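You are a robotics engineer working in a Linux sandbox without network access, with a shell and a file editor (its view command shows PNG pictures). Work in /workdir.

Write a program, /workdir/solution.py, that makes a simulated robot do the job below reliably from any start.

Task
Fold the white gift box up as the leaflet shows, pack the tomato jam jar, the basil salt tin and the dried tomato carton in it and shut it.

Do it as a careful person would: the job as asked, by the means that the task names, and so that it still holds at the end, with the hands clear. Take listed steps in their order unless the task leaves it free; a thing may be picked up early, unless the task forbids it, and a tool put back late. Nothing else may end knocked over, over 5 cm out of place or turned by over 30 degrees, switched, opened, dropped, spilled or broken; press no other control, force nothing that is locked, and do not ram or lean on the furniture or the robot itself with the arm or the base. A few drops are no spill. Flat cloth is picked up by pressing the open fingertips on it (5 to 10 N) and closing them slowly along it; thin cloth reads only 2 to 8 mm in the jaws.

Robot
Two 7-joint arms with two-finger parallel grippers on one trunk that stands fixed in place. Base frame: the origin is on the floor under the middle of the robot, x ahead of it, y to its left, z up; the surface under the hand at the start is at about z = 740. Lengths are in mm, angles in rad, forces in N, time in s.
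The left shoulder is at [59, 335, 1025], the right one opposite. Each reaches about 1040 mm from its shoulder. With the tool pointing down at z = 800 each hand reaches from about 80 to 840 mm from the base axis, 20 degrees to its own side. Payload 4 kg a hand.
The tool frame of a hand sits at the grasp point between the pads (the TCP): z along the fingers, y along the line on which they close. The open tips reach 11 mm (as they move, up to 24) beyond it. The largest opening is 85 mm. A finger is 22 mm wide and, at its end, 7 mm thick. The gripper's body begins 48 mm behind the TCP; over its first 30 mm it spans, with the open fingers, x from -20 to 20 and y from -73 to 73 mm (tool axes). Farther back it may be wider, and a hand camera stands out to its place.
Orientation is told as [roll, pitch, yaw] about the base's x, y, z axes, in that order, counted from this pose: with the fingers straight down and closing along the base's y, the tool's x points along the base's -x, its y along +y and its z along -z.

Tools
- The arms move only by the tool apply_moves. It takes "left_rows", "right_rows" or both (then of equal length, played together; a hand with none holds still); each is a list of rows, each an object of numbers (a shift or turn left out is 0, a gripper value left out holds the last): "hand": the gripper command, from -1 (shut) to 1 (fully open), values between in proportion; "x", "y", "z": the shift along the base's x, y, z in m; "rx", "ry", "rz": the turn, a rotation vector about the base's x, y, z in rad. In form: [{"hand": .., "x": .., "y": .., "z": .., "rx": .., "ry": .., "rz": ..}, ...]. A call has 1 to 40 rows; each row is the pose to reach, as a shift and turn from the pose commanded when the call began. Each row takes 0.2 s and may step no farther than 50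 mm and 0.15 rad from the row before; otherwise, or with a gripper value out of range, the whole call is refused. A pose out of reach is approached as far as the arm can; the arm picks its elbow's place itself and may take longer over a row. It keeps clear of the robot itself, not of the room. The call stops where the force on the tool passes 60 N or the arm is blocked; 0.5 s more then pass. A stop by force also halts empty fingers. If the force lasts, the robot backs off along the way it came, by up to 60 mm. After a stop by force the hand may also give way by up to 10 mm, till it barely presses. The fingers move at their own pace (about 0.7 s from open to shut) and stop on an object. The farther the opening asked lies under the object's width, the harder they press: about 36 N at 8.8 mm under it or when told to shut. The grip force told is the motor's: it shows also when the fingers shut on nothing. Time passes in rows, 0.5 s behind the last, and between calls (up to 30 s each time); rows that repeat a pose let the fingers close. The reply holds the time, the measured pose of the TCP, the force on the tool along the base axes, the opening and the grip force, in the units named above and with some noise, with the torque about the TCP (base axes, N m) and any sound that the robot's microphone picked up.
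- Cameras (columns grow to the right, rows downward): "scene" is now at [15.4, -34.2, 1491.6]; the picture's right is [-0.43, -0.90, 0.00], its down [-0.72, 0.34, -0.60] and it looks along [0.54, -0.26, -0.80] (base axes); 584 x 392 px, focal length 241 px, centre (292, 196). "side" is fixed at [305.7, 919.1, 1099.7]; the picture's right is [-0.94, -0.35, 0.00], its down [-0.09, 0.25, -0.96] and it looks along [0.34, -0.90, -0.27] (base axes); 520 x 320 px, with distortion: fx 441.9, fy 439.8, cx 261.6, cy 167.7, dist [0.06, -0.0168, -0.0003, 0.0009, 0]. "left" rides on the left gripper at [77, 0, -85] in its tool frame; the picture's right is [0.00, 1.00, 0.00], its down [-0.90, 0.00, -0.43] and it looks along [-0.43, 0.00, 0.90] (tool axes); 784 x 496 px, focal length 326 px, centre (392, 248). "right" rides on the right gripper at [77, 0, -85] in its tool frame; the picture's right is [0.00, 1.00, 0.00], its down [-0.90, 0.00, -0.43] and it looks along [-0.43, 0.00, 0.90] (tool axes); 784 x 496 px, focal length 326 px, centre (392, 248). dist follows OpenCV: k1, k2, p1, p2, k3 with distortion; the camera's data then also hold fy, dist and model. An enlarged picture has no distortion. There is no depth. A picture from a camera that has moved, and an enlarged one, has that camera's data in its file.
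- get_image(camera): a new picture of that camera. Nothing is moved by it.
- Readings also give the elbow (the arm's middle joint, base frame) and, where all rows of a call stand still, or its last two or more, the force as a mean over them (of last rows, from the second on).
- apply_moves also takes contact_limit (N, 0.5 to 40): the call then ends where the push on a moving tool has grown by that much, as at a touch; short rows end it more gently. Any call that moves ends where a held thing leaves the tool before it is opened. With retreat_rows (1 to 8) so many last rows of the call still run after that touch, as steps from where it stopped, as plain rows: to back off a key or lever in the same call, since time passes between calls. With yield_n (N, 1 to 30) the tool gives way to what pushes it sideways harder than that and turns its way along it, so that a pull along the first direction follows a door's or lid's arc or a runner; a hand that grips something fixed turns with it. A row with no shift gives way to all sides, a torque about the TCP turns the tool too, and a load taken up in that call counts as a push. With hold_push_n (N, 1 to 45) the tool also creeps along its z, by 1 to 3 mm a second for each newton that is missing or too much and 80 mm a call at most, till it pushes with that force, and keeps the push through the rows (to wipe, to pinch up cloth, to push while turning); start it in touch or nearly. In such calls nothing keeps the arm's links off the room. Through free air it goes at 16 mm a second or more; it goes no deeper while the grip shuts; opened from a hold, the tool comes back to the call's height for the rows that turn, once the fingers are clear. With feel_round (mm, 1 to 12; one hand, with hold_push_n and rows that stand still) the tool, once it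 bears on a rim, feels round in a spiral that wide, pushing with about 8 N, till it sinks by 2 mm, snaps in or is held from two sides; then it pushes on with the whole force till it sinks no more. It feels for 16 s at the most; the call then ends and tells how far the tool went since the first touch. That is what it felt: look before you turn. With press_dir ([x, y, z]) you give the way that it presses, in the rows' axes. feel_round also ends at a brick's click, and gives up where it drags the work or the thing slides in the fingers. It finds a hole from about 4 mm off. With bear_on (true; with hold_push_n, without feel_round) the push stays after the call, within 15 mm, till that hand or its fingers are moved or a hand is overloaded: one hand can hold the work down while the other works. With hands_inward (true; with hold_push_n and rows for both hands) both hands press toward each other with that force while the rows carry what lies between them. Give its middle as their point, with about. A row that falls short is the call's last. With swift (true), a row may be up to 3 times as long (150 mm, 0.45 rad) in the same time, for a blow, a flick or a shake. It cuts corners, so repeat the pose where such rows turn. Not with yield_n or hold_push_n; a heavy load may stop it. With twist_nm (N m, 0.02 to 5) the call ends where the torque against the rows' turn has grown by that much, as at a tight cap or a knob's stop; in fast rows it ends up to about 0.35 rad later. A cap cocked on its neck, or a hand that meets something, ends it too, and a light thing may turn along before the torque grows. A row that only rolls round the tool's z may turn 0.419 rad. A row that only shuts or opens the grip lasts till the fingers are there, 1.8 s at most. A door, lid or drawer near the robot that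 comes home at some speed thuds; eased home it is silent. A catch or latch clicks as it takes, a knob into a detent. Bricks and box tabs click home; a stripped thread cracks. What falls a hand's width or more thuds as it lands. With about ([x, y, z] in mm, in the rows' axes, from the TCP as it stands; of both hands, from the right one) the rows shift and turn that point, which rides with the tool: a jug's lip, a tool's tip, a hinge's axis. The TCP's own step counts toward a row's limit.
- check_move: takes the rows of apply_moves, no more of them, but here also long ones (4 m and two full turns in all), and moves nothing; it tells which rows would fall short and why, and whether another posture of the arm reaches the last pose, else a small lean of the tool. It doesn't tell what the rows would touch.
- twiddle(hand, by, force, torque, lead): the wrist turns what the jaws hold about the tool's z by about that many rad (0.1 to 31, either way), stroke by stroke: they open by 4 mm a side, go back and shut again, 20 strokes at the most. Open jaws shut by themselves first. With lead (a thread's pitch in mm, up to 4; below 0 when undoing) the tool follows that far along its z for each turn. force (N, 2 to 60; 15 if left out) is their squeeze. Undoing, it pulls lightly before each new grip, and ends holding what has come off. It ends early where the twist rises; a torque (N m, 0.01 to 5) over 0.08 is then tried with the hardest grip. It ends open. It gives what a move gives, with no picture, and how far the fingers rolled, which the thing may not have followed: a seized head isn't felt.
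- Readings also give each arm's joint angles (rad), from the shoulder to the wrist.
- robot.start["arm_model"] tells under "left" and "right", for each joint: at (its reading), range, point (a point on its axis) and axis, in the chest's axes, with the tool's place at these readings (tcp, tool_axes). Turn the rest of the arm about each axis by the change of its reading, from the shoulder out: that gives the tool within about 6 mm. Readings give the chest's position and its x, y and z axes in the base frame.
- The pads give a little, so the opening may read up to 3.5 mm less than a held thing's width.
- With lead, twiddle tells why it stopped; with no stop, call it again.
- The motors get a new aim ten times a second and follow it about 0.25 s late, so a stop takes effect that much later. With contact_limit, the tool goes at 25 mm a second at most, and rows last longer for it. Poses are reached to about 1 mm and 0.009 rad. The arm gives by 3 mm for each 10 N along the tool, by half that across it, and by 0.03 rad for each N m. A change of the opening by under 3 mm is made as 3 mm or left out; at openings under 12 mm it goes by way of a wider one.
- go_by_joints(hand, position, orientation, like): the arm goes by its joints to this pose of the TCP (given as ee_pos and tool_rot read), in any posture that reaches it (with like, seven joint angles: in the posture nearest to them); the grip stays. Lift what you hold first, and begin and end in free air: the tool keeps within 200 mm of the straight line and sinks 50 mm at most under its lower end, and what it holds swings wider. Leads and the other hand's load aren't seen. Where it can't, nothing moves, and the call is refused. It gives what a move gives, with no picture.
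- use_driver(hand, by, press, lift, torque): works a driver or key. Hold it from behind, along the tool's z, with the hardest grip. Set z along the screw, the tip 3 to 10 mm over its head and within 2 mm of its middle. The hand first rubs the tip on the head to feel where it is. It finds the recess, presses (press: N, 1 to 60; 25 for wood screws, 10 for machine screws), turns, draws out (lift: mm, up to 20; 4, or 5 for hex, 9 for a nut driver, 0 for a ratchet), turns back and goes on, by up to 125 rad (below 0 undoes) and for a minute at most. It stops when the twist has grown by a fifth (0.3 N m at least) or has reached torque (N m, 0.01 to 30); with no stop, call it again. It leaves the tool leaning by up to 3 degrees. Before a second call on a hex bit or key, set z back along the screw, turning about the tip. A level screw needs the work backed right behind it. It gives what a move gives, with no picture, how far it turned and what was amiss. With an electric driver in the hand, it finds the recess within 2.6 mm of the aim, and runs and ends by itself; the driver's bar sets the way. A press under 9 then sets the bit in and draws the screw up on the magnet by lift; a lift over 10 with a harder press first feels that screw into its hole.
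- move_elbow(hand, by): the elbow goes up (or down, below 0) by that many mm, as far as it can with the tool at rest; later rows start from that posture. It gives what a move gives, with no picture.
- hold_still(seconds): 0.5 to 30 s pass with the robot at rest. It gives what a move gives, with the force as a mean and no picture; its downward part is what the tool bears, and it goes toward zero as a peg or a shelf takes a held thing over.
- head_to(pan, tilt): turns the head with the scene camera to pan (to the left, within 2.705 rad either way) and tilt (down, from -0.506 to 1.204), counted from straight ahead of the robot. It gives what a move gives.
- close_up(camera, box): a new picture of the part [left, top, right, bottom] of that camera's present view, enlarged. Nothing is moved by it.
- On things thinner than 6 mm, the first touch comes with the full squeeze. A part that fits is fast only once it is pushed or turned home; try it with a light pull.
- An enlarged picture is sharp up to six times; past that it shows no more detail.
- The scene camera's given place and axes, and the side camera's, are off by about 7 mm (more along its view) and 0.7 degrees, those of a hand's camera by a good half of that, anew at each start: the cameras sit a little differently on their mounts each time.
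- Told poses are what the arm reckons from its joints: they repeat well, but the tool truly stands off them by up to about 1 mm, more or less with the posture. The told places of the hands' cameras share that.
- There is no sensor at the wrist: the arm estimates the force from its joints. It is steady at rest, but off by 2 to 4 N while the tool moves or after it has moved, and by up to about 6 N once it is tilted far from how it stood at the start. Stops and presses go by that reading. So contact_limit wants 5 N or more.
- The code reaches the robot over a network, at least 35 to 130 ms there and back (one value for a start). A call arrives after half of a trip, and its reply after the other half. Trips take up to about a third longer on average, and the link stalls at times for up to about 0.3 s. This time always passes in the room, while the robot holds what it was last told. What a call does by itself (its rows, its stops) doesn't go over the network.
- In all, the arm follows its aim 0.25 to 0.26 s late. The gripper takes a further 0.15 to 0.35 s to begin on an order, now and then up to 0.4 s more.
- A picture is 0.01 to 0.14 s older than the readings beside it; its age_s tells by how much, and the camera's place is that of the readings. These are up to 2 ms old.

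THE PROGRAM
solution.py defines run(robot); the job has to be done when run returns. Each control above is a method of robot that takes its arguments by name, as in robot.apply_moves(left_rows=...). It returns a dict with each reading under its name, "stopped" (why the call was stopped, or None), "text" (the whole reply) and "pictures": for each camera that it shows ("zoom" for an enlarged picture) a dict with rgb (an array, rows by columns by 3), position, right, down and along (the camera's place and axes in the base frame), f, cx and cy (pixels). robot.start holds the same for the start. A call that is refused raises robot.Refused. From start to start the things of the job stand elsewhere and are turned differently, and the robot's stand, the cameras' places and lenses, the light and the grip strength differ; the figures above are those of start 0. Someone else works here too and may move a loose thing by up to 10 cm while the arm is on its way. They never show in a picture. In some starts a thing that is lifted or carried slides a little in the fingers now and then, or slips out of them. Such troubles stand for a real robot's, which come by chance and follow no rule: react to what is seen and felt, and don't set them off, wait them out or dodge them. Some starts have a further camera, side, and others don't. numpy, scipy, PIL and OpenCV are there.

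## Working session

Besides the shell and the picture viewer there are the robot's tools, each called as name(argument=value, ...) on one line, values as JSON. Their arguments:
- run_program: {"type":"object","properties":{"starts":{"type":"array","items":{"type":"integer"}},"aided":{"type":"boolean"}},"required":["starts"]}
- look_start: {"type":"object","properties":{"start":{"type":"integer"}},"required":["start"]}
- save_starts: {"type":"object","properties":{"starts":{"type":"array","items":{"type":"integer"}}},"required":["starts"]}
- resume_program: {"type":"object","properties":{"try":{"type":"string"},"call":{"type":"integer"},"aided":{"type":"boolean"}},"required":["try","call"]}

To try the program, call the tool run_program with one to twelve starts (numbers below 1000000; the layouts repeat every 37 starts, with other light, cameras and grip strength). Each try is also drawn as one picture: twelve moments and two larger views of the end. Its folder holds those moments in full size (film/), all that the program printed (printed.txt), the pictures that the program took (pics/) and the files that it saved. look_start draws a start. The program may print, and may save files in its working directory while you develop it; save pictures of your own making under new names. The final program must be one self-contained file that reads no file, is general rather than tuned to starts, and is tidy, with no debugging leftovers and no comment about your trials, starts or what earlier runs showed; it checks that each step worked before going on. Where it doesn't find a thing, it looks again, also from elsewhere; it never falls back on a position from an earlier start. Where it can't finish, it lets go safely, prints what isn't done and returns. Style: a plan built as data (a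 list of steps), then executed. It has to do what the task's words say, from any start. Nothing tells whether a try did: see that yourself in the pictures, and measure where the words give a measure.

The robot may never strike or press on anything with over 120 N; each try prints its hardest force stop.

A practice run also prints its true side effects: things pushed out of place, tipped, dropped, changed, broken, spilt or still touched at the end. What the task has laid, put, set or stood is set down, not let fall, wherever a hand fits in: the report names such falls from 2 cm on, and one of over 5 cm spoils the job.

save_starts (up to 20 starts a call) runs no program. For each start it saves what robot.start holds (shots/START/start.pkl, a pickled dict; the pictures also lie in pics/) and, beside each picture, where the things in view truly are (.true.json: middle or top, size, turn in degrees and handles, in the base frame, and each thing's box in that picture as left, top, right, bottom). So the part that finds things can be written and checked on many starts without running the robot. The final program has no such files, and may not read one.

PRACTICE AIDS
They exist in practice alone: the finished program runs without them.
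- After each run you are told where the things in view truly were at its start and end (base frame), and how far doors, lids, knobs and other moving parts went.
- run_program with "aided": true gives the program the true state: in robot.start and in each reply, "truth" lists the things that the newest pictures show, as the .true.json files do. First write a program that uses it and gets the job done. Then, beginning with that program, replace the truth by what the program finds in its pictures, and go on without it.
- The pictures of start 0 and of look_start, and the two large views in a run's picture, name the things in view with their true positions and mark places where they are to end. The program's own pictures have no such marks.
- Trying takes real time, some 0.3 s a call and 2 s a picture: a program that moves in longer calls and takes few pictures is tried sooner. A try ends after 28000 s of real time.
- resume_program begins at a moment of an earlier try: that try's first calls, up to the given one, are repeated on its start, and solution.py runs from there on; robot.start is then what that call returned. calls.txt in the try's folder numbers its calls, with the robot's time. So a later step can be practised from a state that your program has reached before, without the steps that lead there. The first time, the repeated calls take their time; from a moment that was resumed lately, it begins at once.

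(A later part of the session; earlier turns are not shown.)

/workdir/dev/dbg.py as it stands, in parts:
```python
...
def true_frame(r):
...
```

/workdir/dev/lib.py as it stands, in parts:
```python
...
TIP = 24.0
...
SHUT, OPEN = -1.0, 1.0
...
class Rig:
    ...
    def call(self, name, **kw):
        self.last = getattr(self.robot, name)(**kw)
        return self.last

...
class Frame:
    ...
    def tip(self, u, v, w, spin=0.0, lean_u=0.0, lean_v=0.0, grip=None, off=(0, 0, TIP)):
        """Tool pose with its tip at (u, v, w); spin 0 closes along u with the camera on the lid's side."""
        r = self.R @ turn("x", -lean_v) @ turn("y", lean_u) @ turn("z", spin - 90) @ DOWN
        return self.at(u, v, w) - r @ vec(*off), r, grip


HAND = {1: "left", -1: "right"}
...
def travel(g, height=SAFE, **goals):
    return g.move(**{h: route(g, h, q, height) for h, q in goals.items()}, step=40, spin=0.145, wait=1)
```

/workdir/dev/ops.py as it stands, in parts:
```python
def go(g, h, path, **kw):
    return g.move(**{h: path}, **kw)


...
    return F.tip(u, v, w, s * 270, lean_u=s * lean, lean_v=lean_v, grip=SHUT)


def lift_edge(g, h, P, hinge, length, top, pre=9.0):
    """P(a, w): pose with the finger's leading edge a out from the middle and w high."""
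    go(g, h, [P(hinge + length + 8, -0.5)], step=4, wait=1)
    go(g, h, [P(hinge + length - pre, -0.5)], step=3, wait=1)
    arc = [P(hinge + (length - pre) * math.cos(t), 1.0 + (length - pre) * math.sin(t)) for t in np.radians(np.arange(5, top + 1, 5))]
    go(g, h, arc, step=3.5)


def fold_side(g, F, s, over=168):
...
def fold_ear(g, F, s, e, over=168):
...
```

resume_program(try="runs/014_start4", call=7, aided=true)

```text
start 4: the program ran to its end; ended at 140 s after 55 calls; force stops 0; side effects: none; picture: runs/016_start4/film.png
truly, at the start (base frame, mm): white gift box middle [597.0, 168.0, 741.0], turned 64.0 degrees; tomato jam jar middle [598.0, -97.0, 759.0], turned 9.0 degrees; white gift box inside top [596.0, 168.0, 743.0], turned 64.0 degrees; basil salt tin middle [475.0, -203.0, 753.0], turned -123.0 degrees; dried tomato carton middle [805.0, -182.0, 753.0], turned 0.0 degrees; white gift box back wall middle [502.0, 214.0, 741.0], turned to -0.0 degrees (shut 90.0, open 0.0); white gift box lid middle [412.0, 257.0, 741.0], turned to 0.0 degrees (shut 90.0, open 0.0); white gift box right back ear middle [551.0, 313.0, 741.0], turned to 0.0 degrees (shut 90.0, open 0.0); white gift box right lid wing middle [452.0, 349.0, 741.0], turned to 0.0 degrees (shut 90.0, open 0.0); white gift box left lid wing middle [365.0, 168.0, 741.0], turned to 0.0 degrees (shut 90.0, open 0.0); white gift box left back ear middle [455.0, 114.0, 741.0], turned to 0.0 degrees (shut 90.0, open 0.0); white gift box lid flap middle [325.0, 299.0, 741.0], turned to 0.0 degrees (shut 90.0, open 0.0); white gift box right side middle [645.0, 267.0, 741.0], turned to 0.0 degrees (shut 90.0, open 0.0); white gift box left side middle [549.0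, 68.0, 741.0], turned to 0.0 degrees (shut 90.0, open 0.0); white gift box front wall middle [693.0, 122.0, 741.0], turned to -0.0 degrees (shut 90.0, open 0.0); white gift box right front ear middle [742.0, 221.0, 741.0], turned to -0.0 degrees (shut 90.0, open 0.0)
truly, at the end (base frame, mm): white gift box middle [500.0, 165.0, 742.0], turned 81.0 degrees; tomato jam jar middle [598.0, -97.0, 759.0], turned 9.0 degrees; white gift box inside top [498.0, 165.0, 743.0], turned 81.0 degrees; basil salt tin middle [475.0, -203.0, 753.0], turned -123.0 degrees; dried tomato carton middle [805.0, -182.0, 753.0], turned 0.0 degrees; white gift box right side middle [516.0, 275.0, 742.0], turned to 0.0 degrees (shut 90.0, open 0.0); white gift box left side middle [483.0, 56.0, 742.0], turned to 0.0 degrees (shut 90.0, open 0.0); white gift box right back ear middle [412.0, 290.0, 742.0], turned to 0.1 degrees (shut 90.0, open 0.0); white gift box left back ear middle [379.0, 72.0, 742.0], turned to 0.8 degrees (shut 90.0, open 0.0); white gift box back wall middle [395.0, 181.0, 742.0], turned to 0.0 degrees (shut 90.0, open 0.0); white gift box left front ear middle [589.0, 40.0, 742.0], turned to 0.2 degrees (shut 90.0, open 0.0); white gift box right front ear middle [623.0, 258.0, 742.0], turned to 0.0 degrees (shut 90.0, open 0.0); white gift box front wall middle [604.0, 149.0, 742.0], turned to 0.0 degrees (shut 90.0, open 0.0); white gift box wall top middle [631.0, 145.0, 742.0], turned to -0.0 degrees (shut 90.0, open 0.0); white gift box inner wall middle [658.0, 141.0, 742.0], turned to -0.0 degrees (shut 90.0, open 0.0); white gift box right lid wing middle [308.0, 296.0, 742.0], turned to 0.0 degrees (shut 90.0, open 0.0)
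truly, parts that move: white gift box back wall turns from 90 (shut) to 0 (open) degrees: -0 at the start, -0 to -0 on the way, 0 at the end; white gift box lid turns from 90 (shut) to 0 (open) degrees: 0 at the start, 0 to 0 on the way, -0 at the end; white gift box right back ear turns from 90 (shut) to 0 (open) degrees: 0 at the start, 0 to 0.1 on the way, 0.1 at the end; white gift box right lid wing turns from 90 (shut) to 0 (open) degrees: 0 at the start, 0 to 0 on the way, 0 at the end; white gift box left lid wing turns from 90 (shut) to 0 (open) degrees: 0 at the start, 0 to 0 on the way, 0 at the end; white gift box left back ear turns from 90 (shut) to 0 (open) degrees: 0 at the start, 0 to 0.8 on the way, 0.8 at the end; white gift box lid flap turns from 90 (shut) to 0 (open) degrees: 0 at the start, 0 to 0 on the way, 0 at the end; white gift box right side turns from 90 (shut) to 0 (open) degrees: 0 at the start, 0 to 0 on the way, 0 at the end
[hold] t=36.9 Ltip=[99.4,0.4,40.7] e=1.0 f=[0,0,-1] Rtip=[-109.3,-0.1,5.0] e=23.0 f=[-12,9,40] box=[491.0,174.0,742.0],82.0,0 
shut vert f=[ 8.6  0.2 18. ] mu=0.48 u=-19.0 box=[491.0, 174.0, 741.0] | f=[-8.9 -0.7 15.1] mu=0.59 u=-6.8 box=[491.0, 175.0, 741.0]
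shut x-edge f=[ 9.   0.1 15.9] mu=0.56 u=-18.7 box=[491.0, 175.0, 741.0] | f=[-9.   0.7 15.1] mu=0.60 u=-6.8 box=[491.0, 175.0, 741.0]
shut y-edge f=[10.2  1.6 18.3] mu=0.56 u=-18.6 box=[491.0, 175.0, 741.0] | f=[-9.7 -0.2 19.2] mu=0.50 u=-7.3 box=[491.0, 175.0, 741.0]
open vert f=[ 9.7 -0.7 13.5] mu=0.72 u=-19.7 box=[491.0, 175.0, 741.0] | f=[-8.3 -1.2 13.1] mu=0.64 u=-6.6 box=[491.0, 175.0, 741.0]
open padedge f=[ 4.4 -0.9  7.4] mu=0.60 u=-21.5 box=[491.0, 175.0, 741.0] | f=[-4.7  0.   7.4] mu=0.63 u=-3.7 box=[492.0, 177.0, 741.0]
open padedge2 f=[5.8 0.5 6.8] mu=0.85 u=-21.8 box=[493.0, 175.0, 741.0] | f=[-3.2 -1.   7.3] mu=0.46 u=-4.1 box=[493.0, 175.0, 741.0]
table f=[ 5.4 -0.2 10.7] mu=0.50 u=-20.4 box=[493.0, 175.0, 741.0] | f=[-8.7 -0.   9.8] mu=0.89 u=-5.2 box=[493.0, 175.0, 741.0]
free
shut vert f=[ 8.1  2.1 17. ] mu=0.49 u=-20.3 box=[494.0, 157.0, 741.0] | f=[-6.9  1.1 15.3] mu=0.46 u=-5.6 box=[496.0, 170.0, 741.0]
shut x-edge f=[ 7.9  1.6 14. ] mu=0.57 u=-20.9 box=[496.0, 152.0, 741.0] | f=[-6.1  1.1 14.7] mu=0.42 u=-5.2 box=[498.0, 166.0, 741.0]
open vert f=[ 6.7  2.6 16. ] mu=0.45 u=-20.3 box=[498.0, 148.0, 741.0] | f=[-5.9  1.5 12.7] mu=0.48 u=-4.2 box=[500.0, 164.0, 741.0]
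```

```bash
cd /workdir; ls; ls dev runs; cat dev/lib.py
```

```text
__pycache__
dev
geo.py
pics
rect.py
runs
shots
solution.py
start0
summ.py
topm.py
dev:
dbg.py
e1.py
e2.py
e3.py
lib.py
mk.sh
ops.py

runs:
003_start7
004_start19
005_start19
006_start19
007_start19
008_start19
009_start19
010_start4
011_start4
012_start4
013_start4
014_start4
015_start4
016_start4
import math
import numpy as np
from scipy.spatial.transform import Rotation as Rot

TABLE = 740.0
TIP = 24.0
DOWN = np.diag([-1.0, 1.0, -1.0])
SIDES = ("left", "right")
SHUT, OPEN = -1.0, 1.0


class Stuck(Exception):
    """A step did not do what it should."""


def vec(*a):
    return np.array(a, float)


def turn(axis, deg):
    return Rot.from_euler(axis, deg, degrees=True).as_matrix()


def jaw(mm):
    return float(np.clip(mm / 42.5 - 1, -1, 1))


class Rig:
    def __init__(self, robot):
        self.robot = robot
        self.last = robot.start
        self.cmd, self.grip = {}, {}
        for h in SIDES:
            self.cmd[h] = self.pose(h)
            self.grip[h] = jaw(self.last[h + "_opening"])

    def pose(self, h):
        r = self.last
        return vec(*r[h + "_ee_pos"]), Rot.from_euler("xyz", r[h + "_tool_rot"]).as_matrix() @ DOWN

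    def force(self, h):
        return vec(*self.last[h + "_contact_force"])

    def call(self, name, **kw):
        self.last = getattr(self.robot, name)(**kw)
        return self.last

    def move(self, left=None, right=None, step=30.0, spin=0.12, wait=0, **kw):
        paths = {h: list(p) for h, p in zip(SIDES, (left, right)) if p}
        n = max(len(p) for p in paths.values())
        rows = {h: [] for h in paths}
        at = {h: (*self.cmd[h], self.grip[h]) for h in paths}
        for i in range(n):
            to = {}
            for h, p in paths.items():
                w = tuple(p[min(i, len(p) - 1)]) + (None, None)
                to[h] = tuple(a if b is None else b for a, b in zip(at[h], w))
            rv = {h: Rot.from_matrix(to[h][1] @ at[h][1].T).as_rotvec() for h in paths}
            k = max(1, *[math.ceil(max(np.linalg.norm(to[h][0] - at[h][0]) / step, np.linalg.norm(rv[h]) / spin) - 1e-6) for h in paths])
            for j in range(1, k + 1):
                for h in paths:
                    rows[h].append((at[h][0] + (to[h][0] - at[h][0]) * j / k, Rot.from_rotvec(rv[h] * j / k).as_matrix() @ at[h][1], to[h][2]))
            at = to
        for h in paths:
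            rows[h] += [rows[h][-1]] * wait
        total = len(rows[h])
        for a in range(0, total, 40):
            args = {}
            for h in paths:
                p0, r0 = self.cmd[h]
                out = []
                for p, r, g in rows[h][a:a + 40]:
                    d = (p - p0) / 1000
                    w = Rot.from_matrix(r @ r0.T).as_rotvec()
                    out.append(dict(zip(("hand", "x", "y", "z", "rx", "ry", "rz"), map(float, (g, *d, *w)))))
                args[h + "_rows"] = out
            self.call("apply_moves", **args, **kw)
            for h in paths:
                p, r, self.grip[h] = rows[h][min(a + 40, total) - 1]
                short = "out of reach" in self.last["text"]
                self.cmd[h] = self.pose(h) if short or self.last["stopped"] or "hold_push_n" in kw else (p, r)
            if short:
                raise Stuck([l for l in self.last["text"].splitlines() if "out of reach" in l][0])
            if self.last["stopped"]:
                break
        return self.last["stopped"]


class Frame:
    def __init__(self, x, y, yaw):
        self.o, self.yaw = vec(x, y, TABLE), yaw
        self.R = turn("z", yaw)

    def at(self, u, v, w):
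        return self.o + self.R @ vec(u, v, w)

    def local(self, p):
        return self.R.T @ (p - self.o)

    def tip(self, u, v, w, spin=0.0, lean_u=0.0, lean_v=0.0, grip=None, off=(0, 0, TIP)):
        """Tool pose with its tip at (u, v, w); spin 0 closes along u with the camera on the lid's side."""
        r = self.R @ turn("x", -lean_v) @ turn("y", lean_u) @ turn("z", spin - 90) @ DOWN
        return self.at(u, v, w) - r @ vec(*off), r, grip


HAND = {1: "left", -1: "right"}
SIGN = {"left": 1, "right": -1}
SAFE = 110.0


def heading(h, r):
    """Turn of the tool about the vertical, unwrapped into the span that the wrist allows."""
    z = r[:, 2]
    axis = np.cross(z, [0, 0, -1])
    n = np.linalg.norm(axis)
    upright = Rot.from_rotvec(axis / n * math.atan2(n, -z[2])).as_matrix() @ r if n > 1e-9 else r
    a = SIGN[h] * math.degrees(math.atan2(-upright[1, 0], -upright[0, 0]))
    return SIGN[h] * ((a + 45) % 360 - 45)


def route(g, h, goal, height=SAFE):
    """Waypoints up, across and down to the goal, turning the long way where the wrist needs it."""
    p, r = g.cmd[h]
    top = max(TABLE + TIP + height, goal[0][2])
    a, b = vec(p[0], p[1], max(p[2], min(top, p[2] + 400))), vec(goal[0][0], goal[0][1], top)
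    h0, h1 = heading(h, r), heading(h, goal[1])
    t0, t1 = (Rot.from_matrix(q @ DOWN @ turn("z", -k)).as_rotvec() for q, k in ((r, h0), (goal[1], h1)))
    path = [(a, r)]
    for k in np.linspace(0, 1, 5)[1:]:
        path.append((a + (b - a) * k, Rot.from_rotvec(t0 + (t1 - t0) * k).as_matrix() @ turn("z", h0 + (h1 - h0) * k) @ DOWN, goal[2]))
    return path + [goal]


def travel(g, height=SAFE, **goals):
    return g.move(**{h: route(g, h, q, height) for h, q in goals.items()}, step=40, spin=0.145, wait=1)
```

```bash
cd /workdir; cat dev/dbg.py dev/ops.py dev/e2.py dev/mk.sh rect.py
```

```text
KNOWN = set()
def truth(r):
    return {t["name"].replace("white gift box ", ""): t for t in r.get("truth") or []}
def true_frame(r):
    T = truth(r); b = vec(*T["white gift box"]["centre"]); ds = []
    for n, t in T.items():
        if "pivot" in t and n in ("lid", "lid flap", "inner wall", "wall top") and abs(t["now"]) < 1 and all(abs(T[k]["now"]) < 1 for k in ("back wall", "front wall") if k in T):
            for p in [t["centre"], t["pivot"]] + t.get("handles", []):
                d = (vec(*p) - b)[:2] * (1 if "lid" in n else -1); ds.append(d * np.linalg.norm(d))
    yaw = T["white gift box"]["yaw"]
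    if ds:
        v = np.sum(ds, 0); y2 = math.degrees(math.atan2(-v[0], v[1]))
        if abs((y2 - yaw + 180) % 360 - 180) < 1: yaw = y2
    return Frame(b[0], b[1], yaw)
ABBR = {"left side": "LS", "right side": "RS", "left front ear": "LFE", "right front ear": "RFE", "left back ear": "LBE", "right back ear": "RBE", "front wall": "FW", "wall top": "WT", "inner wall": "IW", "back wall": "BW", "lid": "LID", "lid flap": "FL", "left lid wing": "LW", "right lid wing": "RW"}
def show(g, tag, F=None, cam=None, hands=None):
    r = g.last
    extra = [l for l in r["text"].split("\n") if not any(l.startswith(k) for k in ("time_s", "left_", "right_", "chest", "head", "left joints", "right joints"))]
    s = f"[{tag}] t={r['time_s']}"
    for h in hands or SIDES:
        p, R = g.pose(h); t = p + R[:, 2] * TIP; f = g.force(h)
        if F: t = F.local(t); f = F.R.T @ f
        s += f" {h[0].upper()}tip={np.round(t,1).tolist()} e={np.linalg.norm(p-g.cmd[h][0]):.1f} f={np.round(f).astype(int).tolist()}"
    if cam:
        keep = g.last
        r = g.robot.get_image(camera=cam)
    T = truth(r)
    if "white gift box" in T:
        b = T["white gift box"]; s += f" box={b['centre']},{b['yaw']},{b['tilt']}"
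    s += " " + " ".join(f"{ABBR[n]}={T[n]['now']:.0f}" for n in ABBR if n in T and abs(T[n]["now"]) >= 1)
    print(s.replace(", ", ","), *[e[:150] for e in extra])


def go(g, h, path, **kw):
    return g.move(**{h: path}, **kw)


def posture(g):
    for h in SIDES:
        g.call("go_by_joints", hand=h, position=[450, SIGN[h] * 250, 980], orientation=[0, 0, math.pi], like=[-0.1, 0.4, -0.5, 1.6, 0.2, 1.2, -0.3])
        g.cmd[h] = g.pose(h)


def drag(g, F, goal):
    half = (goal.yaw - F.yaw) / 2
    def P(k, s, w):
        c = F.o + (goal.o - F.o) * k
        return Frame(c[0], c[1], 90 + half * (2 * k - 1)).tip(s * 105, 0, w, s * 225, lean_u=s * 10, grip=SHUT)
    both = lambda ks, w: {HAND[s]: [P(k, s, w) for k in ks] for s in (1, -1)}
    travel(g, **{HAND[s]: P(0, s, 14) for s in (1, -1)})
    g.move(**both([0], -1), step=4, wait=1); show(g, "press", F)
    g.move(**both(np.linspace(0, 1, 9)[1:], -1), step=10, spin=0.06, wait=1); show(g, "dragged", goal)
    g.move(**both([1], 14), step=8)


def hold_pose(F, s, u, v, w, lean=25, lean_v=0):
    return F.tip(u, v, w, s * 270, lean_u=s * lean, lean_v=lean_v, grip=SHUT)


def lift_edge(g, h, P, hinge, length, top, pre=9.0):
    """P(a, w): pose with the finger's leading edge a out from the middle and w high."""
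    go(g, h, [P(hinge + length + 8, -0.5)], step=4, wait=1)
    go(g, h, [P(hinge + length - pre, -0.5)], step=3, wait=1)
    arc = [P(hinge + (length - pre) * math.cos(t), 1.0 + (length - pre) * math.sin(t)) for t in np.radians(np.arange(5, top + 1, 5))]
    go(g, h, arc, step=3.5)


def fold_side(g, F, s, over=168):
    h, o = HAND[s], HAND[-s]
    P = lambda a, w, lean=-5: F.tip(s * a, 0, w, s * 270, lean_u=s * lean, grip=SHUT, off=(-11, 0, TIP))
    travel(g, **{h: P(143, 12), o: hold_pose(F, -s, 0, 0, 12)})
    go(g, o, [hold_pose(F, -s, 0, 0, -12)], step=4, wait=1)
    lift_edge(g, h, P, 86.5, 48.1, 65); show(g, "lifted", F)
    go(g, h, [P(112, 55), P(142, 50), P(142, 8, 0)], step=12, wait=1); show(g, "rest", F, hands=[h])
    path = [P(130, 8, 0), P(105, 14, 0), P(88, 30, 0)]
    for t in np.radians(np.arange(100, over + 1, (over - 100) / 8)):
        path.append(P(86.5 + 32 * math.cos(t) + 1.5 * math.sin(t), 1.5 + 32 * math.sin(t) - 1.5 * math.cos(t), 0))
    go(g, h, path, step=5, wait=2); show(g, "over", F)
    go(g, h, [P(62, 25, 0), P(80, 36, 0), P(110, 36, 0)], step=8, wait=1); show(g, "rest", F, hands=[h])


def fold_ear(g, F, s, e, over=168):
    h, o = HAND[s], HAND[-s]
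    def P(phi, r=40.0, w=12.0, gap=0.0):
        t = math.radians(phi)
        d, n = vec(-math.sin(t), math.cos(t)), vec(math.cos(t), math.sin(t))
        c = vec(86.5, 78.3) + r * d + (1.5 + gap + 11 * abs(n[0]) + 7 * abs(n[1])) * n
        return F.tip(s * c[0], e * c[1], w, s * 270, grip=SHUT)
    travel(g, **{h: P(0, gap=14), o: hold_pose(F, -s, -s * 45, -e * 20, 12)})
    go(g, o, [hold_pose(F, -s, -s * 45, -e * 20, -9)], step=4, wait=1)
    go(g, h, [P(a) for a in np.linspace(0, over, 18)], step=8, wait=2); show(g, "ear over", F)
    go(g, h, [P(a) for a in np.linspace(over, 70, 8)], step=12, wait=1); show(g, "ear rest", F, hands=[h])

def run(robot):
    g = Rig(robot); F = true_frame(robot.start)
    posture(g)
    g.call("get_image", camera="scene")
    drag(g, F, Frame(470, 170, 90)); F = true_frame(g.last); print(F.o,F.yaw)
    for s in (1,-1):
        fold_side(g, F, s); F = true_frame(g.last)
    for s in (1,-1):
        fold_ear(g, F, s, -1); F = true_frame(g.last)
    travel(g, left=F.tip(200,0,120,270), right=F.tip(-200,0,120,-270))
    show(g,"end",F,"scene")
#!/bin/bash
cd /workdir/dev; cat "$@" > ../solution.py; python3 -m py_compile ../solution.py
import json,numpy as np,cv2,sys
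from PIL import Image
def load(p):
    c=json.load(open(p+'.json')); c['rgb']=np.array(Image.open(p+'.png').convert('RGB')); return c
def proj(c,P):
    d=P-np.array(c['position']); z=d@np.array(c['along'])
    return np.stack([c['cx']+c['f']*(d@np.array(c['right']))/z, c['cy']+c['f']*(d@np.array(c['down']))/z],-1)
def rectify(c,o,yaw,ur,vr,sc,z=743):
    u=np.array([np.cos(yaw),np.sin(yaw),0]); v=np.array([-np.sin(yaw),np.cos(yaw),0])
    U,V=np.meshgrid(np.arange(ur[0],ur[1],1/sc),np.arange(vr[0],vr[1],1/sc),indexing='ij')
    P=np.array([o[0],o[1],z])+U[...,None]*u+V[...,None]*v
    q=proj(c,P).astype(np.float32)-0.5
    return cv2.remap(c['rgb'],q[...,0],q[...,1],cv2.INTER_CUBIC)
if __name__=='__main__':
    c=load('runs/003_start7/pics/007_zoom')
    im=rectify(c,(620,88),np.radians(-2.3),(-160,160),(-210,350),3)
    g=im.astype(float); sat=(g.max(2)-g.min(2))/g.max(2)
    m=((sat<0.3)&(g.max(2)>80)).astype(np.uint8)
    cs,h=cv2.findContours(m,cv2.RETR_CCOMP,cv2.CHAIN_APPROX_NONE)
    for k in cs:
        if cv2.contourArea(k)>300:
            a=cv2.approxPolyDP(k,2.5,True)[:,0]/3+[-210,-160]
            print([(round(float(p[1]),1),round(float(p[0]),1)) for p in a])
    for x in range(-200,350,50): cv2.line(im,((x+210)*3,0),((x+210)*3,20),(255,0,0)); cv2.putText(im,str(x),((x+210)*3,35),0,.5,(255,255,0))
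    for x in range(-150,160,50): cv2.line(im,(0,(x+160)*3),(20,(x+160)*3),(255,0,0)); cv2.putText(im,str(x),(25,(x+160)*3),0,.5,(255,255,0))
    Image.fromarray(im).save('/tmp/a.png')
```

View /workdir/start0/pics/000_scene.png

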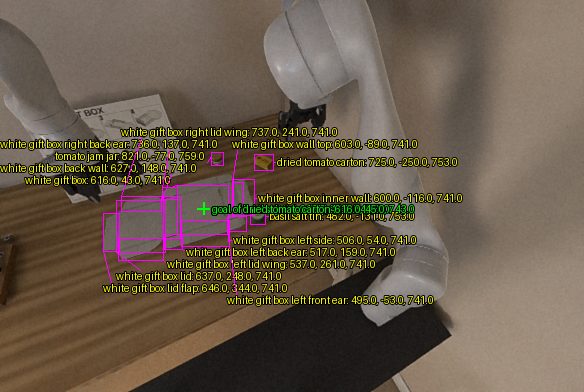

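```bash
cd /workdir; ls pics runs/016_start4 runs/014_start4 runs/003_start7/pics; cat runs/014_start4/printed.txt | cut -c1-260; cat runs/014_start4/calls.txt | head -20
```

```text
pics:

runs/003_start7/pics:
000_left.json
000_left.png
000_right.json
000_right.png
000_scene.json
000_scene.png
000_side.json
000_side.png
002_zoom.json
002_zoom.png
003_zoom.json
003_zoom.png
004_zoom.json
004_zoom.png
005_zoom.json
005_zoom.png
006_zoom.json
006_zoom.png
007_zoom.json
007_zoom.png
010_left.json
010_left.png
011_side.json
011_side.png

runs/014_start4:
calls.txt
film
film.png
pics
printed.txt
solution.py

runs/016_start4:
calls.txt
film
film.png
pics
printed.txt
solution.py
[press] t=24.4 Ltip=[101.9,23.8,4.0] e=5.0 f=[-2,3,9] Rtip=[-102.9,-23.6,3.9] e=4.9 f=[-2,2,9] box=[598.0,168.0,741.0],64.0,0 
[dragged] t=30.0 Ltip=[103.1,19.1,3.9] e=6.3 f=[1,-6,8] Rtip=[-102.2,-26.4,4.1] e=5.8 f=[-1,-3,7] box=[493.0,175.0,741.0],82.0,0 
[490. 174. 740.] 81.93453086196531
[lifted] t=44.3 Ltip=[113.8,0.4,37.9] e=0.6 f=[0,0,-1] Rtip=[0.9,-0.9,7.0] e=19.1 f=[-8,6,26] box=[492.0,176.0,741.0],82.0,0 RS=4
[rest] t=46.8 Ltip=[152.0,1.1,8.4] e=1.6 f=[0,0,0] box=[492.0,176.0,741.0],82.0,0 RS=4
[over] t=52.6 Ltip=[66.0,0.8,9.8] e=1.1 f=[0,0,0] Rtip=[1.5,-1.6,7.0] e=19.1 f=[-7,6,26] box=[492.0,176.0,741.0],82.0,0 RS=4
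[rest] t=55.4 Ltip=[119.8,0.8,36.2] e=1.6 f=[-2,0,0] box=[492.0,176.0,741.0],82.0,0 RS=4
[lifted] t=67.3 Ltip=[-0.7,-0.2,6.8] e=18.9 f=[1,8,39] Rtip=[-115.0,0.8,37.9] e=1.4 f=[-1,1,0] box=[492.0,176.0,741.0],82.0,0 RS=4
[rest] t=70.6 Rtip=[-153.2,0.5,8.8] e=1.0 f=[1,2,1] box=[492.0,176.0,741.0],82.0,0 RS=4
[over] t=76.4 Ltip=[-0.7,-0.4,6.8] e=18.9 f=[1,8,39] Rtip=[-67.0,0.2,9.8] e=0.4 f=[0,0,1] box=[492.0,175.0,741.0],82.0,0 RS=4
[rest] t=79.4 Rtip=[-121.5,0.4,36.6] e=0.9 f=[1,1,1] box=[492.0,175.0,741.0],82.0,0 RS=4
[ear over] t=90.7 Ltip=[63.8,-40.9,12.4] e=1.5 f=[-1,0,0] Rtip=[-44.2,19.8,7.0] e=16.1 f=[-7,4,25] box=[493.0,177.0,741.0],82.0,0 RS=4
[ear rest] t=93.3 Ltip=[52.6,-102.6,12.3] e=0.6 f=[0,0,1] box=[493.0,177.0,741.0],82.0,0 RS=4
[ear over] t=104.6 Ltip=[45.0,20.1,6.8] e=15.8 f=[1,7,36] Rtip=[-64.8,-41.5,12.2] e=0.6 f=[0,1,0] box=[493.0,176.0,741.0],82.0,0 RS=4
[ear rest] t=107.2 Rtip=[-53.5,-103.1,12.1] e=0.4 f=[1,1,0] box=[493.0,176.0,741.0],82.0,0 RS=4
[end] t=110.6 Ltip=[199.8,0.3,120.4] e=0.6 f=[0,-1,0] Rtip=[-200.2,-0.2,119.7] e=0.3 f=[1,0,1] box=[493.0,176.0,742.0],82.0,0 RS=4
1 9.9 s go_by_joints
2 18.7 s go_by_joints
3 18.8 s get_image
4 22.8 s apply_moves
5 24.4 s apply_moves
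6 30.0 s apply_moves
7 31.0 s apply_moves
8 35.3 s apply_moves
9 37.3 s apply_moves
10 38.9 s apply_moves
11 40.9 s apply_moves
12 44.3 s apply_moves
13 46.8 s apply_moves
14 52.6 s apply_moves
15 55.4 s apply_moves
16 58.4 s apply_moves
17 60.4 s apply_moves
18 62.0 s apply_moves
19 63.9 s apply_moves
20 67.3 s apply_moves
```

View /workdir/runs/003_start7/pics/007_zoom.png

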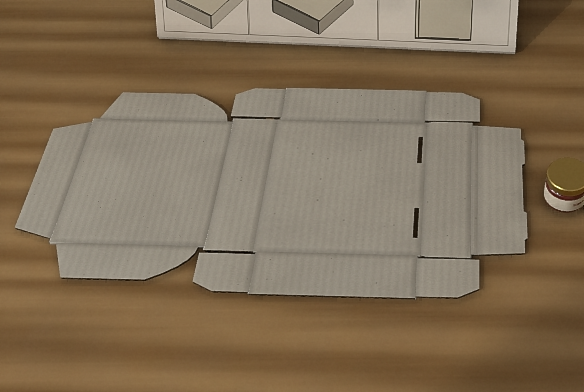

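View /workdir/runs/003_start7/pics/010_left.png

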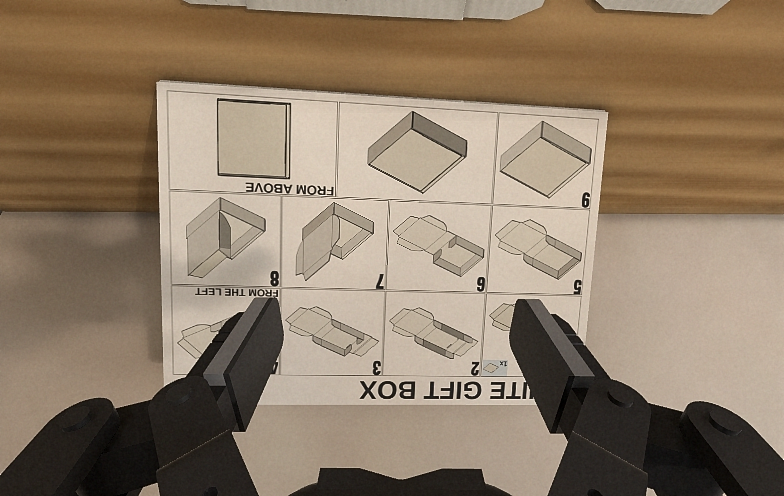

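View /workdir/runs/003_start7/pics/003_zoom.png

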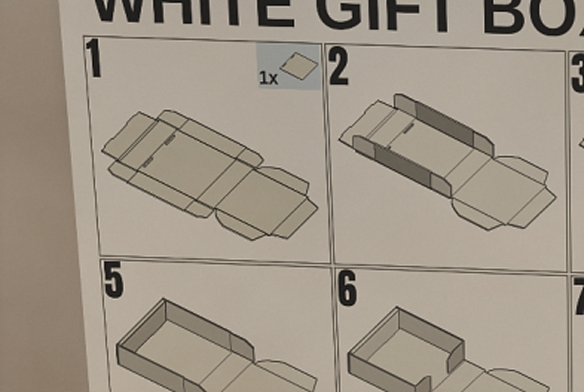

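```bash
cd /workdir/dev
python3 - <<'E'
s=open('ops.py').read()
s=s.replace("def lift_edge(g, h, P, hinge, length, top, pre=9.0):","def lift_edge(g, h, P, hinge, length, top, pre=16.0):")
s=s.replace("go(g, o, [hold_pose(F, -s, 0, 0, -12)], step=4, wait=1)","go(g, o, [hold_pose(F, -s, 0, 0, -17)], step=5, wait=1)")
open('ops.py','w').write(s)
E
cat > e4.py <<'E'

def run(robot):
    g = Rig(robot); g.call("get_image", camera="scene"); F = true_frame(g.last)
    for s in (1,-1):
        fold_side(g, F, s); F = true_frame(g.last)
    for s in (1,-1):
        fold_ear(g, F, s, -1); F = true_frame(g.last)
    travel(g, left=F.tip(200,0,120,270), right=F.tip(-200,0,120,-270))
    show(g,"end",F,"scene")
E
./mk.sh lib.py dbg.py ops.py e4.py
```

```text
(no output)
```

resume_program(try="runs/014_start4", call=7, aided=true)

```text
start 4: the program ran to its end; ended at 116 s after 27 calls; force stops 0; side effects: none; picture: runs/017_start4/film.png
truly, at the start (base frame, mm): white gift box middle [597.0, 168.0, 741.0], turned 64.0 degrees; tomato jam jar middle [598.0, -97.0, 759.0], turned 9.0 degrees; white gift box inside top [596.0, 168.0, 743.0], turned 64.0 degrees; basil salt tin middle [475.0, -203.0, 753.0], turned -123.0 degrees; dried tomato carton middle [805.0, -182.0, 753.0], turned 0.0 degrees; white gift box back wall middle [502.0, 214.0, 741.0], turned to -0.0 degrees (shut 90.0, open 0.0); white gift box lid middle [412.0, 257.0, 741.0], turned to 0.0 degrees (shut 90.0, open 0.0); white gift box right back ear middle [551.0, 313.0, 741.0], turned to 0.0 degrees (shut 90.0, open 0.0); white gift box right lid wing middle [452.0, 349.0, 741.0], turned to 0.0 degrees (shut 90.0, open 0.0); white gift box left lid wing middle [365.0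, 168.0, 741.0], turned to 0.0 degrees (shut 90.0, open 0.0); white gift box left back ear middle [455.0, 114.0, 741.0], turned to 0.0 degrees (shut 90.0, open 0.0); white gift box lid flap middle [325.0, 299.0, 741.0], turned to 0.0 degrees (shut 90.0, open 0.0); white gift box right side middle [645.0, 267.0, 741.0], turned to 0.0 degrees (shut 90.0, open 0.0); white gift box left side middle [549.0, 68.0, 741.0], turned to 0.0 degrees (shut 90.0, open 0.0); white gift box front wall middle [693.0, 122.0, 741.0], turned to -0.0 degrees (shut 90.0, open 0.0); white gift box right front ear middle [742.0, 221.0, 741.0], turned to -0.0 degrees (shut 90.0, open 0.0)
truly, at the end (base frame, mm): white gift box middle [492.0, 156.0, 742.0], turned 89.0 degrees; tomato jam jar middle [598.0, -97.0, 759.0], turned 9.0 degrees; white gift box inside top [490.0, 156.0, 743.0], turned 89.0 degrees; basil salt tin middle [475.0, -203.0, 753.0], turned -123.0 degrees; dried tomato carton middle [805.0, -182.0, 753.0], turned 0.0 degrees; white gift box right side middle [494.0, 261.0, 758.0], turned to 41.6 degrees (shut 90.0, open 0.0); white gift box left side middle [489.0, 46.0, 742.0], turned to 0.0 degrees (shut 90.0, open 0.0); white gift box right back ear middle [389.0, 264.0, 756.0], turned to -3.8 degrees (shut 90.0, open 0.0); white gift box right front ear middle [601.0, 260.0, 756.0], turned to -3.5 degrees (shut 90.0, open 0.0); white gift box left back ear middle [384.0, 48.0, 742.0], turned to 0.4 degrees (shut 90.0, open 0.0); white gift box left front ear middle [597.0, 44.0, 742.0], turned to 0.5 degrees (shut 90.0, open 0.0); white gift box front wall middle [597.0, 154.0, 742.0], turned to 0.6 degrees (shut 90.0, open 0.0); white gift box back wall middle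 [386.0, 158.0, 742.0], turned to -0.0 degrees (shut 90.0, open 0.0); white gift box left lid wing middle [280.0, 60.0, 742.0], turned to 0.0 degrees (shut 90.0, open 0.0); white gift box right lid wing middle [284.0, 261.0, 742.0], turned to 0.5 degrees (shut 90.0, open 0.0); white gift box wall top middle [625.0, 154.0, 742.0], turned to -0.0 degrees (shut 90.0, open 0.0)
truly, parts that move: white gift box back wall turns from 90 (shut) to 0 (open) degrees: -0 at the start, -0.2 to -0 on the way, -0 at the end; white gift box lid turns from 90 (shut) to 0 (open) degrees: 0 at the start, -0.2 to 0 on the way, -0 at the end; white gift box right back ear turns from 90 (shut) to 0 (open) degrees: 0 at the start, -28.1 to 0 on the way, -3.8 at the end; white gift box right lid wing turns from 90 (shut) to 0 (open) degrees: 0 at the start, 0 to 0.5 on the way, 0.5 at the end; white gift box left lid wing turns from 90 (shut) to 0 (open) degrees: 0 at the start, 0 to 0 on the way, 0 at the end; white gift box left back ear turns from 90 (shut) to 0 (open) degrees: 0 at the start, 0 to 0.4 on the way, 0.4 at the end; white gift box lid flap turns from 90 (shut) to 0 (open) degrees: 0 at the start, 0 to 0 on the way, 0 at the end; white gift box right side turns from 90 (shut) to 0 (open) degrees: 0 at the start, 0 to 147.4 on the way, 41.6 at the end
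[lifted] t=44.7 Ltip=[123.6,0.3,43.0] e=17.0 f=[17,6,22] Rtip=[1.5,-1.1,6.8] e=23.8 f=[-11,8,35] box=[492.0,175.0,741.0],82.0,0 RS=59
[rest] t=48.2 Ltip=[152.7,-0.8,8.6] e=1.1 f=[0,-1,0] box=[492.0,176.0,741.0],82.0,0 RS=28
[over] t=54.0 Ltip=[73.1,-0.8,19.6] e=11.8 f=[9,5,18] Rtip=[2.2,-1.8,7.1] e=24.1 f=[-10,7,34] box=[492.0,176.0,741.0],82.0,0 RS=147 RFE=-28 RBE=-28
[rest] t=56.8 Ltip=[120.6,-0.9,36.5] e=1.1 f=[0,0,-1] box=[493.0,176.0,741.0],82.0,0 RS=76 RFE=-13 RBE=-13
[lifted] t=70.6 Ltip=[1.9,-3.0,6.8] e=24.1 f=[4,10,50] Rtip=[-110.3,-0.4,31.1] e=0.9 f=[1,1,-1] box=[494.0,177.0,741.0],82.0,0 RS=76 RFE=-13 RBE=-13
[rest] t=73.4 Rtip=[-152.2,-0.2,8.4] e=1.0 f=[0,2,1] box=[494.0,177.0,741.0],82.0,0 RS=76 RFE=-13 RBE=-13
[over] t=79.3 Ltip=[1.7,-3.4,6.8] e=24.1 f=[4,10,50] Rtip=[-65.9,-0.3,9.3] e=0.9 f=[0,1,2] box=[494.0,177.0,741.0],82.0,0 RS=76 RFE=-13 RBE=-13
[rest] t=82.0 Rtip=[-120.3,-0.2,36.6] e=1.0 f=[1,1,0] box=[494.0,177.0,741.0],82.0,0 RS=76 RFE=-13 RBE=-13
[ear over] t=94.1 Ltip=[64.5,-42.8,12.5] e=0.9 f=[0,0,0] Rtip=[-42.7,18.7,7.0] e=16.1 f=[-8,6,28] box=[492.0,157.0,741.0],89.0,0 RS=40 RFE=-3 RBE=-4
[ear rest] t=96.7 Ltip=[52.7,-103.7,12.1] e=0.7 f=[-1,0,0] box=[492.0,157.0,741.0],89.0,0 RS=40 RFE=-3 RBE=-4
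[ear over] t=109.6 Ltip=[44.5,18.4,6.9] e=15.9 f=[1,7,37] Rtip=[-63.5,-42.4,11.9] e=1.3 f=[1,0,1] box=[492.0,156.0,741.0],89.0,0 RS=42 RFE=-4 RBE=-4
[ear rest] t=112.2 Rtip=[-52.4,-103.5,11.1] e=1.1 f=[1,2,1] box=[492.0,156.0,741.0],89.0,0 RS=42 RFE=-4 RBE=-4
[end] t=115.6 Ltip=[200.1,-0.8,120.3] e=0.8 f=[0,0,0] Rtip=[-199.0,-0.2,119.5] e=1.1 f=[0,0,0] box=[492.0,156.0,742.0],89.0,0 RS=42 RFE=-4 RBE=-4
```

```bash
cd /workdir/dev; cat ../runs/017_start4/calls.txt | tr '\n' ';'
cat > e5.py <<'E'

def run(robot):
    g = Rig(robot); g.call("get_image", camera="scene"); F = true_frame(g.last)
    s=-1
    h, o = HAND[s], HAND[-s]
    P = lambda a, w, lean=-5: F.tip(s * a, 0, w, s * 270, lean_u=s * lean, grip=SHUT, off=(-11, 0, TIP))
    travel(g, **{h: P(143, 12), o: hold_pose(F, -s, 0, 0, 12)})
    go(g, o, [hold_pose(F, -s, 0, 0, -12)], step=5, wait=1)
    for w in (2,0,-2,-4):
        go(g,h,[P(143,w)],step=4,wait=2); show(g,f"w{w}",F,hands=[h])
    for a in (134,130,126,122,118):
        go(g,h,[P(a,-4)],step=3,wait=1); show(g,f"a{a}",F,hands=[h])
    for w in (-1,2,5,8,11,14,17):
        go(g,h,[P(118,w)],step=3,wait=1); show(g,f"w{w}",F,hands=[h])
E
./mk.sh lib.py dbg.py ops.py e5.py
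```

```text
1 9.9 s go_by_joints;2 18.7 s go_by_joints;3 18.8 s get_image;4 22.8 s apply_moves;5 24.4 s apply_moves;6 30.0 s apply_moves;7 31.0 s apply_moves;8 31.0 s get_image;9 35.4 s apply_moves;10 37.4 s apply_moves;11 39.0 s apply_moves;12 41.4 s apply_moves;13 44.7 s apply_moves;14 48.2 s apply_moves;15 54.0 s apply_moves;16 56.8 s apply_moves;17 60.5 s apply_moves;18 62.5 s apply_moves;19 64.9 s apply_moves;20 67.3 s apply_moves;21 70.6 s apply_moves;22 73.4 s apply_moves;23 79.3 s apply_moves;24 82.0 s apply_moves;25 85.8 s apply_moves;26 87.8 s apply_moves;27 94.1 s apply_moves;28 96.7 s apply_moves;29 101.3 s apply_moves;30 103.2 s apply_moves;31 109.6 s apply_moves;32 112.2 s apply_moves;33 115.6 s apply_moves;34 115.6 s get_image;
```

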